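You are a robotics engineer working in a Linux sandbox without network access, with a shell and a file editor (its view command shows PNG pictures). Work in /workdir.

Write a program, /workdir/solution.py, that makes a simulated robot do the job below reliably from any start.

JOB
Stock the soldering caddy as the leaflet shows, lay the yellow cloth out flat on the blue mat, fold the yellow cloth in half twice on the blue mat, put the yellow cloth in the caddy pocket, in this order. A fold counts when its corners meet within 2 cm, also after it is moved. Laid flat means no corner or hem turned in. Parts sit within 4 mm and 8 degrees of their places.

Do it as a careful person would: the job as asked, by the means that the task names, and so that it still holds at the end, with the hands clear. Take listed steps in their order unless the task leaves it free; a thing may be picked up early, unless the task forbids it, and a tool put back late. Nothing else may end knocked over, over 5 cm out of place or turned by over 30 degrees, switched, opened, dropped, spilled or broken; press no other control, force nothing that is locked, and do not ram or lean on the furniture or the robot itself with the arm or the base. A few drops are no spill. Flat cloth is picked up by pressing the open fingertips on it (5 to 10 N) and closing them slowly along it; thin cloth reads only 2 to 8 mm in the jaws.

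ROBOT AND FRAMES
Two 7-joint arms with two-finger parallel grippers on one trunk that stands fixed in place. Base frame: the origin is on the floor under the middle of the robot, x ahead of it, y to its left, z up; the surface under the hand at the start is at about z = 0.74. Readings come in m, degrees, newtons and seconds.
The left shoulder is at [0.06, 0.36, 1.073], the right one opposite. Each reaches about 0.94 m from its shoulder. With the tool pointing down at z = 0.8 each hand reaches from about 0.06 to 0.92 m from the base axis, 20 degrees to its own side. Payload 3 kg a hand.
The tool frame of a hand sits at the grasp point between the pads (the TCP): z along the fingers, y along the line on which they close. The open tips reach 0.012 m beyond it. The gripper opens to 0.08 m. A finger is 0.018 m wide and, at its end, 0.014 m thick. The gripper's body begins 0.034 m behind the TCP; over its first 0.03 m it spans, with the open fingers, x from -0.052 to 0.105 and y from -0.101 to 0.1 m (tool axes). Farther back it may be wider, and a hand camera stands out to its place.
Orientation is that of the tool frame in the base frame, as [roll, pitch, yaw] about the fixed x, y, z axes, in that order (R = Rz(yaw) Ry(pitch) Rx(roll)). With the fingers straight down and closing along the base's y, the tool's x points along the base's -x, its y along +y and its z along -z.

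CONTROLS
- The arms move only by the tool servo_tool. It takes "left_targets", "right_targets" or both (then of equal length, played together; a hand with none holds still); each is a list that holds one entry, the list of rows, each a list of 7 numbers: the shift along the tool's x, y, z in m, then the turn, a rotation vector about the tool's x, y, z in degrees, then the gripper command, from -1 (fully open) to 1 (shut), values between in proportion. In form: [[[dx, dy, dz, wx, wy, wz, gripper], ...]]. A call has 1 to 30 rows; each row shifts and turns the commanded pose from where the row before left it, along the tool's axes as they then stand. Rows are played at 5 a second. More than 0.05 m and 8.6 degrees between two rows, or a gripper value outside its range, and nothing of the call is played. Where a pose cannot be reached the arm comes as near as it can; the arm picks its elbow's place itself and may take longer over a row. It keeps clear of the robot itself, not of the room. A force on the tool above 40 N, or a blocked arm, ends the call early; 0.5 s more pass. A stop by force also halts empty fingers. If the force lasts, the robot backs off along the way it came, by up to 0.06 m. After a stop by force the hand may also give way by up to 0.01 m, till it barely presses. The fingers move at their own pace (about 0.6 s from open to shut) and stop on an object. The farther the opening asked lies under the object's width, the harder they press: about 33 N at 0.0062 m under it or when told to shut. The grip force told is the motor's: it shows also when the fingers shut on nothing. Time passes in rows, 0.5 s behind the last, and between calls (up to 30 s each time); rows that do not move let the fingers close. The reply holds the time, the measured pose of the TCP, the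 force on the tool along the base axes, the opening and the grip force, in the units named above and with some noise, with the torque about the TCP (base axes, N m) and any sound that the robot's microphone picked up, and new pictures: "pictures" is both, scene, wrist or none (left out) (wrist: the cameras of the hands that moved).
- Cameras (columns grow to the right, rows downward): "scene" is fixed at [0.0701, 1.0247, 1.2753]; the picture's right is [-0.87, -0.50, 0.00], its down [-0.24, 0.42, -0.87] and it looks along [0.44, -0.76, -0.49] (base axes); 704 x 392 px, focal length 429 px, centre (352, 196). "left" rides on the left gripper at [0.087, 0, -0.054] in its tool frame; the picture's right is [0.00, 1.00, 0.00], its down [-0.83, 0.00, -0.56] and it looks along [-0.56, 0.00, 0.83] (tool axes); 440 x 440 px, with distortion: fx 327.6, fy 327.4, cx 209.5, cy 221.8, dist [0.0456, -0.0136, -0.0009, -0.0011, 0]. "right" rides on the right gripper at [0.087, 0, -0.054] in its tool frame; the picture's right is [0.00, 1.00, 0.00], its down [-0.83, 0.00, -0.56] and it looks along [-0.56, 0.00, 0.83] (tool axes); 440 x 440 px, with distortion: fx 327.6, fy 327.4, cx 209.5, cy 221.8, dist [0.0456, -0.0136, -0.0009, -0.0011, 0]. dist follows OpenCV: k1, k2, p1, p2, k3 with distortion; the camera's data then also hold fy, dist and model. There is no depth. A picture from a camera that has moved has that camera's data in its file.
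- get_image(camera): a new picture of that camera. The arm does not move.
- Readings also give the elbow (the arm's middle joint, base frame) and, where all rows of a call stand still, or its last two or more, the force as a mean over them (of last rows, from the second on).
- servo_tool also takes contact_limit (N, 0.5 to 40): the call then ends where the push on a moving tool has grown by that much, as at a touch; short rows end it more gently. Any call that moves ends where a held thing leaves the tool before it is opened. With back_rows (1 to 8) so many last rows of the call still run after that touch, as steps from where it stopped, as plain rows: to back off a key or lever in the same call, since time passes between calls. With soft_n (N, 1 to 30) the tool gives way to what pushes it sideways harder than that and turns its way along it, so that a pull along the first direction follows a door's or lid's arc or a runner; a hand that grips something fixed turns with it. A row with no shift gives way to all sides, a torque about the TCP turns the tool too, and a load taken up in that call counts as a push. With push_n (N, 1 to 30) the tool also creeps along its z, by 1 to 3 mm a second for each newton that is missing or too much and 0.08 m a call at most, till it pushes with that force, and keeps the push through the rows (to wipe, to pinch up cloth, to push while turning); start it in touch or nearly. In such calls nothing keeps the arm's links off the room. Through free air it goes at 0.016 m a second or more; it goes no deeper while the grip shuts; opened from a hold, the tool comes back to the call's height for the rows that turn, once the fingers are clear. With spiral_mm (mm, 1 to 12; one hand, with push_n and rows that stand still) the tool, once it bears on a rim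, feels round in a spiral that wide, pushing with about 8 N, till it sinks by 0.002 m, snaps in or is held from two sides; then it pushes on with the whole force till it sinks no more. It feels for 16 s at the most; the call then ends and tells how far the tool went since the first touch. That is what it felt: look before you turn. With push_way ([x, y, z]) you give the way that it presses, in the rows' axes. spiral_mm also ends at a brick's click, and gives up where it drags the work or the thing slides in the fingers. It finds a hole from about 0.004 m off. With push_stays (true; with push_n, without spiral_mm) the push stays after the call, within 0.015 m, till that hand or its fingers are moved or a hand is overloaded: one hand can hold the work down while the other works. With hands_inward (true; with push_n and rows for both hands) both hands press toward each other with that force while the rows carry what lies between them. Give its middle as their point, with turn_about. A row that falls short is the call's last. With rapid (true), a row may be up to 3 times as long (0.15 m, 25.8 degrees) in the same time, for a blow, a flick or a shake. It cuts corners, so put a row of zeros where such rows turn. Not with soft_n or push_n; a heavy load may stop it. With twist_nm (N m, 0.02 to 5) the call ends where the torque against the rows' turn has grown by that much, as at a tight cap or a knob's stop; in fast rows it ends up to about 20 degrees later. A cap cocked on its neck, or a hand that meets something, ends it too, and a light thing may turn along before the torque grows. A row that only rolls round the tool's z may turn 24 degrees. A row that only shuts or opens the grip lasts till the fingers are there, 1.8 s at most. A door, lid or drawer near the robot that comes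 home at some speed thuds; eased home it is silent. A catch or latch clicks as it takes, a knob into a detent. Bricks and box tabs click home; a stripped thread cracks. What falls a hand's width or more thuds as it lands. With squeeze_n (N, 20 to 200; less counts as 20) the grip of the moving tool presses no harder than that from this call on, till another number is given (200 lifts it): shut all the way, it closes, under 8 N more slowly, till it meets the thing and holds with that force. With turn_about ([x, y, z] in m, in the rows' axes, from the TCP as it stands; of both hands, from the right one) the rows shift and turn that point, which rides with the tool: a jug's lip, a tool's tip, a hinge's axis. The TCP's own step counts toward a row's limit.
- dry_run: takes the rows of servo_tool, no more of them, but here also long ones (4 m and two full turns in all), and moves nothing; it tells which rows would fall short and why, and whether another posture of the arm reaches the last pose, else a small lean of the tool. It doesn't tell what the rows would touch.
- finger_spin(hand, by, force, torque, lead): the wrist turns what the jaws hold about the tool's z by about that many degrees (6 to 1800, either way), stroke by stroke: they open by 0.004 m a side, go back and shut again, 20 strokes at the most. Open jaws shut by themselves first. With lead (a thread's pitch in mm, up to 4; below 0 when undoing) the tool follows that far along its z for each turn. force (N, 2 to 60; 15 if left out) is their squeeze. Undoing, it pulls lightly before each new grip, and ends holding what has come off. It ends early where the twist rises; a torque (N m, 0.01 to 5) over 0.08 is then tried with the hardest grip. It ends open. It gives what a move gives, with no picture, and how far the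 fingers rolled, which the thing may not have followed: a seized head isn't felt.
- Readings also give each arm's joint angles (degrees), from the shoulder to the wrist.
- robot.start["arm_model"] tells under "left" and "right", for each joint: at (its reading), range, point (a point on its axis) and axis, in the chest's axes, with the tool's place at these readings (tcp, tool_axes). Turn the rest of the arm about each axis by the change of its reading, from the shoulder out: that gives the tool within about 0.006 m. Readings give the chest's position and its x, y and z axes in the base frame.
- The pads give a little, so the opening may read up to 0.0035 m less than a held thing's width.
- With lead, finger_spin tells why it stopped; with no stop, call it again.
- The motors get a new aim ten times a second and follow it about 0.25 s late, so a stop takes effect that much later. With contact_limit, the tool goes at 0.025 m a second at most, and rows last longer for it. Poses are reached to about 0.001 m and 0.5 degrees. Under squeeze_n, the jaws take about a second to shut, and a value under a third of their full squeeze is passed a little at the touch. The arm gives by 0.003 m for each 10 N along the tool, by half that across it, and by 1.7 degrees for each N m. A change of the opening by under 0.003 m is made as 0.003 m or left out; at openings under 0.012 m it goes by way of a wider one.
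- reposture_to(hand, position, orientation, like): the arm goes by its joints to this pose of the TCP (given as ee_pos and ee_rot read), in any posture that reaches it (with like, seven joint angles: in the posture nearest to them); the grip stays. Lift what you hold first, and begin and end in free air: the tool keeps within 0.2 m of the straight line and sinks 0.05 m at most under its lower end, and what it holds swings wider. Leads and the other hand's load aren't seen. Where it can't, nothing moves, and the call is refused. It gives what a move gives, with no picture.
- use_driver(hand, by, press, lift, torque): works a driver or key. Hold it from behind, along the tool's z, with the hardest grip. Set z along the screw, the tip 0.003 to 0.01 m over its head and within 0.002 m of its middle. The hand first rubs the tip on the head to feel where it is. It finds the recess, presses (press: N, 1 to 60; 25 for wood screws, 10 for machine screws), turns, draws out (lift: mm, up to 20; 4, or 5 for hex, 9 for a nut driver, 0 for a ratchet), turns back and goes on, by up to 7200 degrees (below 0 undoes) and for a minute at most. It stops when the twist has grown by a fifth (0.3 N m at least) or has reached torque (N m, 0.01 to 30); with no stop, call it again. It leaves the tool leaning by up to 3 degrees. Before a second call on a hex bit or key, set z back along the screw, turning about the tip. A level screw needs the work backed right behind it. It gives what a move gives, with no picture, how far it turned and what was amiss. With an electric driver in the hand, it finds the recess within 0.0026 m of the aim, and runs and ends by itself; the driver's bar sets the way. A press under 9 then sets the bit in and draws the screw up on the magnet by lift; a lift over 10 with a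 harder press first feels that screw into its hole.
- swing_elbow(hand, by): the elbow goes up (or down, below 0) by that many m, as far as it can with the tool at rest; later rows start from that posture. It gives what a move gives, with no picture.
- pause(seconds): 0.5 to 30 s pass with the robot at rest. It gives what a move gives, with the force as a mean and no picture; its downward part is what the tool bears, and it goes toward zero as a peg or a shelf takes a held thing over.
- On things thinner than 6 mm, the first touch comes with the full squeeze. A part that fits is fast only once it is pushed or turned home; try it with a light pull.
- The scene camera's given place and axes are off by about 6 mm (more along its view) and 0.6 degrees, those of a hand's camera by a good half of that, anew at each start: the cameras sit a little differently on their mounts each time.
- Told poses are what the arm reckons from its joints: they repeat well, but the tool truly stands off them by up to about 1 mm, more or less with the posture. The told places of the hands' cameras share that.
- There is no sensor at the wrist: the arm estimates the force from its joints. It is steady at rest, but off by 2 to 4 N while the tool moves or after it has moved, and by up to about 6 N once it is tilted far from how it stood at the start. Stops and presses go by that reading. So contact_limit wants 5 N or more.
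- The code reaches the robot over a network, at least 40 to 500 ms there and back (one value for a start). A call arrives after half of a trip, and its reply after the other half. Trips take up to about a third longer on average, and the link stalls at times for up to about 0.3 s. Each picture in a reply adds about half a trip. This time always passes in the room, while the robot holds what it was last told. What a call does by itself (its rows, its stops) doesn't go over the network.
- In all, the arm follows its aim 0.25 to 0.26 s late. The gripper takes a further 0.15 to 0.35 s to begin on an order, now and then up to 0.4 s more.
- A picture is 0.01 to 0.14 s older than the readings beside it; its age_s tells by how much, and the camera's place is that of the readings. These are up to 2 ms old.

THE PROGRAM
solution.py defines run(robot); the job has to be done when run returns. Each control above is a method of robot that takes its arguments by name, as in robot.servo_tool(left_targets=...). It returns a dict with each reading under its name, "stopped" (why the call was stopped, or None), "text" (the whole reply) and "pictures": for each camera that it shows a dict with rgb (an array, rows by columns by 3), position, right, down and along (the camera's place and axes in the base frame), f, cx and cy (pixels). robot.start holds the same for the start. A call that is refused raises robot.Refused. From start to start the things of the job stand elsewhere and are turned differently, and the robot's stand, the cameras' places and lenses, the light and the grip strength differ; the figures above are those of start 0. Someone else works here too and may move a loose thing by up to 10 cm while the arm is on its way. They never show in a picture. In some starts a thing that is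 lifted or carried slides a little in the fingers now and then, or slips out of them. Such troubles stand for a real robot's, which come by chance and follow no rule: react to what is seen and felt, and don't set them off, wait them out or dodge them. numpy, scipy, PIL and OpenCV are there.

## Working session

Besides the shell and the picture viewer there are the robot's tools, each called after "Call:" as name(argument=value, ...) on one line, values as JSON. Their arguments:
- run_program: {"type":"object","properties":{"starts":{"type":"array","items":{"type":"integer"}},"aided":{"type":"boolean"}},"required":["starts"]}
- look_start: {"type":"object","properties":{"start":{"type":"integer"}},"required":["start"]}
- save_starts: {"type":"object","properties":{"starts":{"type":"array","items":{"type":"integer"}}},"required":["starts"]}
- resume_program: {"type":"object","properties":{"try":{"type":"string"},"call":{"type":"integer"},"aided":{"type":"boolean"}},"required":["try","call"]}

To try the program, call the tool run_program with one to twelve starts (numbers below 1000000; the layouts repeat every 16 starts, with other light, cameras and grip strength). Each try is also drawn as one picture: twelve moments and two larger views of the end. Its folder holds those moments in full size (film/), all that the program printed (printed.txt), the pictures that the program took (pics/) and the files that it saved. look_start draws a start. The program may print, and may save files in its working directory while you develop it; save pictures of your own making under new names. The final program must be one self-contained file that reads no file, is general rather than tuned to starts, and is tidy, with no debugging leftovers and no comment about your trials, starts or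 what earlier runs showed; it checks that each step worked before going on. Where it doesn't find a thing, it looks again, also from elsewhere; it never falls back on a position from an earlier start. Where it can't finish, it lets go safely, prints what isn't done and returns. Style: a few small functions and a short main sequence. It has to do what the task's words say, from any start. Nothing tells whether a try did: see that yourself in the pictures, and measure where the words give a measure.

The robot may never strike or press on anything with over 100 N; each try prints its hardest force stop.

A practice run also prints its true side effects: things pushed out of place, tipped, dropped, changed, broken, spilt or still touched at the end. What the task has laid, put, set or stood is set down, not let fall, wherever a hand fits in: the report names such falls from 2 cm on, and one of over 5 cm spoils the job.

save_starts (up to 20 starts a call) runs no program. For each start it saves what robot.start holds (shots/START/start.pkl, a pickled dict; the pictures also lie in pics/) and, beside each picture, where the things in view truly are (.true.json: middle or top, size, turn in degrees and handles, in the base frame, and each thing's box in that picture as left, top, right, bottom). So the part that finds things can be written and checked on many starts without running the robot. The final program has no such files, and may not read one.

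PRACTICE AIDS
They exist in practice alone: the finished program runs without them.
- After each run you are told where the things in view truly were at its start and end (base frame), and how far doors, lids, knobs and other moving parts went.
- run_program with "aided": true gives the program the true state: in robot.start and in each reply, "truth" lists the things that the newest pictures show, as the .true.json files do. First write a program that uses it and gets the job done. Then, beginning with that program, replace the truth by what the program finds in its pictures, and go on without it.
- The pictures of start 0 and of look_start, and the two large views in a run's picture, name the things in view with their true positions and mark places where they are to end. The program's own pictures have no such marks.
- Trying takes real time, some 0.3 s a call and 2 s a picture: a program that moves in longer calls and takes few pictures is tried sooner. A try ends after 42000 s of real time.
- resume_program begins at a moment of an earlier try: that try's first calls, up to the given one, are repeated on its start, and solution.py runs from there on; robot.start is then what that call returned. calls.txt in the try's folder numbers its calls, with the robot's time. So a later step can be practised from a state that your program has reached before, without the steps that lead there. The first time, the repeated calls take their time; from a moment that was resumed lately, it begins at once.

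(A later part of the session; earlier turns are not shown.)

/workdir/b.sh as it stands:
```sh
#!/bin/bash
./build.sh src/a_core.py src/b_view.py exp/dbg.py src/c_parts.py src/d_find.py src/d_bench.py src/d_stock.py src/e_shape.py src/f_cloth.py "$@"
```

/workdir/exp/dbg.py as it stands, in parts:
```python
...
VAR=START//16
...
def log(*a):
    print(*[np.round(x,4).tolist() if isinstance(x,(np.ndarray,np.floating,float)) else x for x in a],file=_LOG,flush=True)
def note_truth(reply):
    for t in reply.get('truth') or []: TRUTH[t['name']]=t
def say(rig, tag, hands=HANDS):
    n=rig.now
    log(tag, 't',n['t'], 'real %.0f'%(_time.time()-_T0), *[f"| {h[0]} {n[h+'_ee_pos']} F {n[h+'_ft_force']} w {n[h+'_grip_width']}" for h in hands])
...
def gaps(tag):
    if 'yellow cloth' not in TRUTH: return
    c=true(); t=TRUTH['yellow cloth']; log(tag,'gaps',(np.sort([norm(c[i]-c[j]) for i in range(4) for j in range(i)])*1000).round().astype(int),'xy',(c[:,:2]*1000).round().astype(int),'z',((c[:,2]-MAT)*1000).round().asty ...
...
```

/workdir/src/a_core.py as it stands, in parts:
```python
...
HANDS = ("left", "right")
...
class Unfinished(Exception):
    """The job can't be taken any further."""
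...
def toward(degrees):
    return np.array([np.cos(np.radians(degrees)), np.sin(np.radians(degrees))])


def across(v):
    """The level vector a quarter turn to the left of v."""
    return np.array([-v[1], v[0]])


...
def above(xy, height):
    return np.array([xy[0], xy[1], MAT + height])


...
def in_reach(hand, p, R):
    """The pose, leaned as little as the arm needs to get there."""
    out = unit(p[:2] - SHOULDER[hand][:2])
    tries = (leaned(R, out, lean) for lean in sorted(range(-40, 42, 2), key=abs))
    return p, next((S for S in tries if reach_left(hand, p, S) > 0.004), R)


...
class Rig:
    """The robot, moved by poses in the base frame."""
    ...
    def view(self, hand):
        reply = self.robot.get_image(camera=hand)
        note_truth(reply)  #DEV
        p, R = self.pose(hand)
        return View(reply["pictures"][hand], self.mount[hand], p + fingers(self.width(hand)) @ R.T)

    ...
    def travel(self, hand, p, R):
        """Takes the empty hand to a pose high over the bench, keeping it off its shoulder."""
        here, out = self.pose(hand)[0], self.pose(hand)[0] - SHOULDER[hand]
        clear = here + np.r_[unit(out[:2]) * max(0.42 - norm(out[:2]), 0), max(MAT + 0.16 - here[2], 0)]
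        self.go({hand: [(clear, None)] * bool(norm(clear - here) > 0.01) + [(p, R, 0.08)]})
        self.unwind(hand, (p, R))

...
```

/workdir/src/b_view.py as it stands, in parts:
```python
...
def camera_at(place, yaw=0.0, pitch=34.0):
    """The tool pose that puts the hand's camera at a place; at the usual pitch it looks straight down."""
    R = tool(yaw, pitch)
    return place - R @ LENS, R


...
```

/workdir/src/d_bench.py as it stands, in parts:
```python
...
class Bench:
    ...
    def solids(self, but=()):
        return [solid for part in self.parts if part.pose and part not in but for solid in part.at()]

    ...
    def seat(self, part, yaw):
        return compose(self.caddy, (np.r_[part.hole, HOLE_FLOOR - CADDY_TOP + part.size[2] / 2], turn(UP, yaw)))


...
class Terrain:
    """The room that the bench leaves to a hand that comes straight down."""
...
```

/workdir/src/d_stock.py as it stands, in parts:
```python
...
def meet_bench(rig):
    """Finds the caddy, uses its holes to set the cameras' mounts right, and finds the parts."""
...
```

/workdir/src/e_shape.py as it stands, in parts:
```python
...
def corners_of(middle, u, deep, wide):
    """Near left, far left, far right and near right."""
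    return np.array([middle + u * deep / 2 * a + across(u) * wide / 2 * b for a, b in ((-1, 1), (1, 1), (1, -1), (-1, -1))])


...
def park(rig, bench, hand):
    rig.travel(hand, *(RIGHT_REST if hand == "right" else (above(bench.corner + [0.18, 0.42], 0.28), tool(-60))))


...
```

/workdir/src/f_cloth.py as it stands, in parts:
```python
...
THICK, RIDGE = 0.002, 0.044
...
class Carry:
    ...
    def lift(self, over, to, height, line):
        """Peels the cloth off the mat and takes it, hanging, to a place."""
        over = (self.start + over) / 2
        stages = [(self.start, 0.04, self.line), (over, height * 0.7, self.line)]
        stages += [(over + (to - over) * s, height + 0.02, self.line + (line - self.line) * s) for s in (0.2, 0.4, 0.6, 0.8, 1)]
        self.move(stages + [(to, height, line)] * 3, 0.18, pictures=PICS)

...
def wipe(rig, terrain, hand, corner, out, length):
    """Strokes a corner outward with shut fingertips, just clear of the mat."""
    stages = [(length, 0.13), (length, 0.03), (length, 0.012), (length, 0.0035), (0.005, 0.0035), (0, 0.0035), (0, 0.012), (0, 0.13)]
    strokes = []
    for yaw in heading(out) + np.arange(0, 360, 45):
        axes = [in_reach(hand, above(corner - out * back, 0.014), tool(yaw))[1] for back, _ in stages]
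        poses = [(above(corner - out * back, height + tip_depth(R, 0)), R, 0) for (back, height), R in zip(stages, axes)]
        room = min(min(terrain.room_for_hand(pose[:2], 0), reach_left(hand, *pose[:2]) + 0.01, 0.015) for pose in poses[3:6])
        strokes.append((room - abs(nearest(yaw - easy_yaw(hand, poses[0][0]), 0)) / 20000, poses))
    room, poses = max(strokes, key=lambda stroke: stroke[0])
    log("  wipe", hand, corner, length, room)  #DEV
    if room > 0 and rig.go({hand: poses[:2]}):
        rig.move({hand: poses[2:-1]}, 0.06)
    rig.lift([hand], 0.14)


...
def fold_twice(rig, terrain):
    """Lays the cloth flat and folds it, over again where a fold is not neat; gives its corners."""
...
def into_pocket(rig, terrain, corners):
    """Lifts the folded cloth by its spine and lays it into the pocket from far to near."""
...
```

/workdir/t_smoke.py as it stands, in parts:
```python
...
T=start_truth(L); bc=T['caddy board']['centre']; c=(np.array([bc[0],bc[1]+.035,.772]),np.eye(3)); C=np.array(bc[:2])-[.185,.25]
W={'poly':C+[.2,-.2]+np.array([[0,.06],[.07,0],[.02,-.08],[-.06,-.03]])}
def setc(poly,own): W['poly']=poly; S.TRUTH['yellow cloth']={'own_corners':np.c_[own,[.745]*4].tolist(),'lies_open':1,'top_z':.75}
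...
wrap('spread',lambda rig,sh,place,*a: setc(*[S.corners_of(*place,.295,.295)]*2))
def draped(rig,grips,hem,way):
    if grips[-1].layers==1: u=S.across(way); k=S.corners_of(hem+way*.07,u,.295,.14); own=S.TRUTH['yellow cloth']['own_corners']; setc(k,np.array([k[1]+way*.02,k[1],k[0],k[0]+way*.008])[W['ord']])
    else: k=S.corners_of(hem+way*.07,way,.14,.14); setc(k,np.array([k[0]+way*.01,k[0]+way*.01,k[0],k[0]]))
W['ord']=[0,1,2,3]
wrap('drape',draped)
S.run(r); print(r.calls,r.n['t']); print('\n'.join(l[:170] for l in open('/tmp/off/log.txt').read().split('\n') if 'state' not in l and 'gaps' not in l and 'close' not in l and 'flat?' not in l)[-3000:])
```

View /workdir/v/m.png

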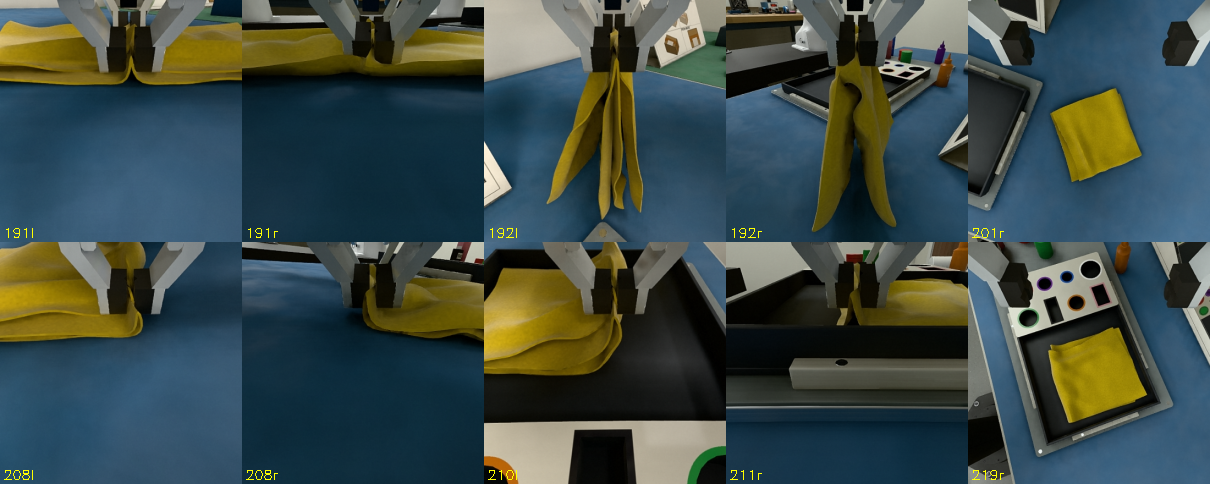

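```bash
cd /workdir
cat > exp/e23.py <<'E'
PICS='wrist'; TRIES=9; ROUNDS=3; LIMIT=560
INSET=[.016,.009][VAR%2]; RIDGE=[.044,.052][(VAR//2)%2]
_look=look_at_cloth
def look_at_cloth(rig,bench,middle=None,height=.002):
    if middle is None and rig.now['t']>LIMIT: raise Unfinished('time')
    return _look(rig,bench,middle,height)
def run(robot):
    rig=Rig(robot); note_truth(robot.start); log('VARIANT',INSET,RIDGE)
    try: chain(rig)
    except Unfinished as why: print('UNFINISHED',why)
    say(rig,'END')
def chain(rig):
    bench=meet_bench(rig)
    for p in bench.parts: p.pose=bench.seat(p,90)
    _look(rig,bench); bench.free=ndimage.minimum_filter1d(bench.free,25); terrain=Terrain(bench,bench.solids())
    log('SETUP',START,(bench.caddy[0].round(4).tolist(),rig.mount['left'].round(4).tolist(),rig.mount['right'].round(4).tolist()))
    into_pocket(rig,terrain,fold_twice(rig,terrain))
    rig.lift(HANDS,.16); park(rig,bench,'left')
    rig.travel('right',*in_reach('right',*camera_at(above(bench.pocket-[0,.06],.36),70,22))); rig.view('right'); gaps('POCKET')
E
./b.sh exp/e23.py
python3 - <<'E'
s=open('t_smoke.py').read()
a=s.index('def draped'); b=s.index("W['ord']=[0")
s=s[:a]+'''def draped(rig,grips,hem,way):
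    if grips[-1].layers==1: u=S.across(way); k=S.corners_of(hem+way*.07,u,.295,.145)
    else: k=S.corners_of(hem+way*.07,way,.146,.146)
    setc(k,k)
'''+s[b:]
s=s.replace("W={'poly':C+[.2,-.2]+np.array([[0,.06],[.07,0],[.02,-.08],[-.06,-.03]])}","W={'poly':C+[.2,-.2]+np.array([[0,.06],[.07,0],[.02,-.08],[-.06,-.03]]) if L%2 else S.corners_of(C+[.2,-.2],S.toward(40),.15,.15)}")
open('t_smoke.py','w').write(s)
E
python3 t_smoke.py 4 | tail -42 | cut -c1-150; for l in 0 2 6 15; do python3 t_smoke.py $l | grep -E "place|margins|wipe|Error|END|room" | cut -c1-130; done
```

```text
1755 solution.py
91 231.9
VARIANT 0.016 0.044
right mount [0.0, 0.0, 0.0, 0.0, 0.0, 0.0] 0.0
SETUP 0 ([0.435, 0.255, 0.772], [0.0, 0.0, 0.0, 0.0, 0.0, 0.0], [0.0, 0.0, 0.0, 0.0, 0.0, 0.0])
  place [0.23, -0.21] 20.0 [0.006, 0.118, 0.007, 0.285, 0.067, 0.007, 0.382, 0.305, 0.186, 0.01, 0.043, 0.272, 0.109, 0.154, 0.115, 0.219, 0.229, 0.27
  place [0.225, -0.21] 63.0 [0.03, 0.157, 0.059, 0.022, 0.074, 0.053, 0.248, 0.028, 0.167, 0.159, 0.34, 0.088, 0.148, 0.198, 0.017, 0.155]
  place [0.31, -0.21] 37.0 [0.069, 0.235, 0.065, 0.016, 0.101, 0.065, 0.224, 0.189, 0.073, 0.022, 0.046, 0.181, 0.256, 0.073, 0.104, 0.086]
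  sweep left [0.4568, -0.1692] True
pinched Ridge 2 stretch [0.19] t 36.6 real 1 | l [0.4568, -0.1692, 0.765] F [-0.1, 0.1, 0.0] w 0.002
  plan 1.4884 right [[0.5507, -0.1052], [0.5507, -0.3552]] 0.13
pinched Pinch 1 stretch [ 0.18 -0.01] t 66.7 real 2 | l [0.5142, -0.1052, 0.7644] F [-0.1, 0.1, 0.0] w 0.002 | r [0.5142, -0.3552, 0.7644] F [0.1, 0.0
tightened 0.250 to 0.355 t 75.9 real 2 | l [0.5133, -0.039, 1.042] F [-0.1, 0.1, 0.0] w 0.002 | r [0.6347, -0.3726, 1.042] F [0.1, 0.0, 0.1] w 0.002
  laid flipped True
  wipe right [0.6701, -0.329] 0.0409 0.0142
  wipe right [0.392, -0.4302] 0.0415 0.014
  wipe left [0.2905, -0.1513] 0.0422 0.0146
  wipe left [0.5687, -0.0501] 0.0419 -0.0001
  ridge margins [0.117, 0.008, 0.29, 0.067, 0.008]
AIM off [0.4, 0.4] len [295.0, 295.0] z [5.0, 5.0, 5.0, 5.0] w 0.044 open 1
pinched Ridge 1 stretch [0.14 0.03] t 139.5 real 2 | l [0.4357, -0.117, 0.763] F [-0.1, 0.1, 0.0] w 0.002 | r [0.5251, -0.3627, 0.7655] F [0.1, 0.0, 0
tightened 0.261 to 0.282 t 145.7 real 2 | l [0.4197, -0.0539, 0.8975] F [-0.1, 0.1, 0.0] w 0.002 | r [0.2919, -0.3047, 0.9038] F [0.1, 0.0, 0.1] w 0.0
  folded? [0.4, -1.8, 0.2, -1.2] missing [0.0, 1.0, 1.0, 1.0] 0.988
  strip margins [0.155, 0.054, 0.02, 0.074, 0.053]
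AIM off [-0.2, -0.3] len [295.0, 295.0] z [5.0, 5.0, 5.0, 5.0] w 0.044 open 1
pinched HemRidge 2 stretch [0.17 0.07] t 181.3 real 2 | l [0.4154, -0.2098, 0.7651] F [-0.1, 0.1, 0.0] w 0.002 | r [0.5256, -0.2661, 0.7676] F [0.1, 0
tightened 0.124 to 0.134 t 186.7 real 2 | l [0.6266, -0.1061, 0.9] F [-0.1, 0.1, 0.0] w 0.002 | r [0.7071, -0.2129, 0.9001] F [0.1, 0.0, 0.1] w 0.002
  folded? [-2.2, -1.7, -2.1, -1.6] missing [1.0, 1.0, 1.0, 1.0] 0.973
  stack margins [0.235, 0.068, 0.012, 0.1, 0.068]
pinched Pinch 4 stretch [0.24 0.07] t 216.0 real 2 | l [0.4915, -0.2202, 0.774] F [-0.1, 0.1, 0.0] w 0.002 | r [0.56, -0.3111, 0.7758] F [0.1, 0.0, 0.
  pocket room [0.01600000075995922, 0.02500000037252903]
END t 231.9 real 2 | l [0.43, 0.39, 1.02] F [-0.1, 0.1, 0.0] w 0.08 | r [0.4557, 0.0878, 1.0173] F [0.1, 0.0, 0.1] w 0.08

  place [0.175, -0.18] 5.0 [0.009, 0.213, 0.042, 0.245, 0.039, 0.042, 0.513, 0.372, 0.206, 0.01, 0.098, 0.219, 0.164, 0.203, 0.057
  place [0.15, -0.185] 60.0 [0.007, 0.216, 0.128, 0.01, 0.081, 0.052, 0.172, 0.097, 0.198, 0.226, 0.411, 0.01, 0.217, 0.217, 0.069
  place [0.21, -0.14] 40.0 [0.025, 0.252, 0.122, 0.016, 0.084, 0.071, 0.204, 0.134, 0.073, 0.132, 0.024, 0.164, 0.222, 0.073, 0.04
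  wipe right [0.7353, -0.3944] 0.0419 0.0147
  wipe right [0.4408, -0.4202] 0.0417 0.0145
  wipe left [0.4149, -0.1249] 0.041 0.0144
  wipe left [0.7093, -0.0991] 0.0424 0.0089
  ridge margins [0.213, 0.042, 0.248, 0.037, 0.042]
  strip margins [0.214, 0.123, 0.008, 0.081, 0.052]
  stack margins [0.253, 0.125, 0.012, 0.083, 0.071]
  pocket room [0.01600000075995922, 0.02500000037252903]
END t 226.2 real 2 | l [0.58, 0.34, 1.02] F [0.1, -0.1, 0.2] w 0.08 | r [0.6057, 0.0378, 1.0173] F [0.1, -0.2, -0.3] w 0.08
  place [0.2, -0.21] 13.0 [0.018, 0.103, 0.043, 0.268, 0.067, 0.043, 0.4, 0.373, 0.206, 0.02, 0.078, 0.276, 0.163, 0.206, 0.101, 0
  place [0.185, -0.21] 55.0 [0.032, 0.106, 0.121, 0.058, 0.092, 0.069, 0.254, 0.109, 0.198, 0.186, 0.404, 0.087, 0.192, 0.198, 0.0
  place [0.29, -0.22] 40.0 [0.077, 0.219, 0.155, 0.016, 0.11, 0.078, 0.215, 0.091, 0.073, 0.052, 0.044, 0.195, 0.19, 0.073, 0.122,
  wipe right [0.7276, -0.2514] 0.0425 0.0149
  wipe right [0.4393, -0.3178] 0.0403 0.0149
  wipe left [0.3728, -0.0288] 0.0431 0.0141
  wipe left [0.6611, 0.0375] 0.0404 0.0128
  ridge margins [0.102, 0.043, 0.272, 0.065, 0.043]
  strip margins [0.104, 0.118, 0.054, 0.092, 0.07]
  stack margins [0.221, 0.158, 0.012, 0.11, 0.078]
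  pocket room [0.01600000075995922, 0.02500000037252903]
END t 229.2 real 2 | l [0.53, 0.49, 1.02] F [0.2, -0.1, 0.0] w 0.08 | r [0.5557, 0.1878, 1.0173] F [0.0, -0.1, -0.1] w 0.08
  place [0.19, -0.195] 10.0 [0.013, 0.231, 0.042, 0.249, 0.053, 0.042, 0.513, 0.351, 0.184, 0.012, 0.088, 0.183, 0.156, 0.156, 0.0
  place [0.155, -0.18] 57.0 [0.005, 0.228, 0.079, 0.011, 0.079, 0.05, 0.165, 0.048, 0.191, 0.216, 0.405, 0.004, 0.172, 0.225, 0.06
  place [0.27, -0.18] 20.0 [0.073, 0.31, 0.088, 0.016, 0.027, 0.082, 0.082, 0.152, 0.077, 0.016, 0.084, 0.102, 0.255, 0.073, 0.036
  wipe right [0.7121, -0.4451] 0.0434 0.0142
  wipe right [0.4206, -0.4964] 0.0418 0.014
  wipe left [0.3693, -0.2051] 0.0409 0.014
  wipe left [0.6608, -0.1537] 0.0416 0.0072
  ridge margins [0.231, 0.043, 0.251, 0.051, 0.043]
  strip margins [0.225, 0.075, 0.009, 0.079, 0.05]
  stack margins [0.312, 0.092, 0.013, 0.025, 0.083]
  pocket room [0.01600000075995922, 0.02500000037252903]
END t 225.2 real 2 | l [0.53, 0.29, 1.02] F [0.0, -0.1, 0.1] w 0.08 | r [0.5557, -0.0122, 1.0173] F [-0.1, 0.0, 0.0] w 0.08
  place [0.22, -0.21] 20.0 [0.006, 0.153, 0.007, 0.268, 0.067, 0.007, 0.409, 0.294, 0.17, 0.02, 0.051, 0.232, 0.108, 0.13, 0.115, 
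  place [0.23, -0.22] 60.0 [0.02, 0.209, 0.058, 0.011, 0.075, 0.049, 0.194, 0.027, 0.174, 0.15, 0.339, 0.035, 0.153, 0.202, 0.01, 
  place [0.325, -0.27] 13.0 [0.035, 0.311, 0.034, 0.016, 0.026, 0.034, 0.068, 0.203, 0.086, 0.034, 0.039, 0.099, 0.226, 0.073, 0.0
  wipe right [0.6601, -0.3786] 0.0425 0.014
  wipe right [0.3821, -0.4795] 0.0416 0.0144
  wipe left [0.2812, -0.2014] 0.0409 0.0148
  wipe left [0.5592, -0.1006] 0.0416 0.006
  ridge margins [0.152, 0.009, 0.272, 0.067, 0.009]
  strip margins [0.206, 0.053, 0.008, 0.075, 0.049]
  stack margins [0.314, 0.038, 0.013, 0.023, 0.038]
  pocket room [0.01600000075995922, 0.02500000037252903]
END t 234.3 real 2 | l [0.43, 0.34, 1.02] F [-0.3, -0.2, 0.0] w 0.08 | r [0.4557, 0.0378, 1.0173] F [0.2, 0.0, 0.1] w 0.08
```

```bash
cd /workdir; sed -i 's/(length, 0.0035), (0.005, 0.0035), (0, 0.0035), (0, 0.012), (0, 0.13)\]/(length, 0.0035), (0.012, 0.0035), (0.007, 0.0035), (0.007, 0.012)]/; s/rig.move({hand: poses\[2:-1\]}, 0.06)/rig.move({hand: poses[2:]}, 0.06)/' src/f_cloth.py; ./b.sh exp/e23.py; python3 t_smoke.py 4 | grep -E "wipe|END"
```

```text
1755 solution.py
  wipe right [0.6701, -0.329] 0.0409 0.0142
  wipe right [0.392, -0.4302] 0.0415 0.014
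  wipe left [0.2905, -0.1513] 0.0422 0.0146
  wipe left [0.5687, -0.0501] 0.0419 0.0059
END t 237.9 real 3 | l [0.43, 0.39, 1.02] F [-0.1, 0.1, 0.0] w 0.08 | r [0.4557, 0.0878, 1.0173] F [0.1, 0.0, 0.1] w 0.08
```

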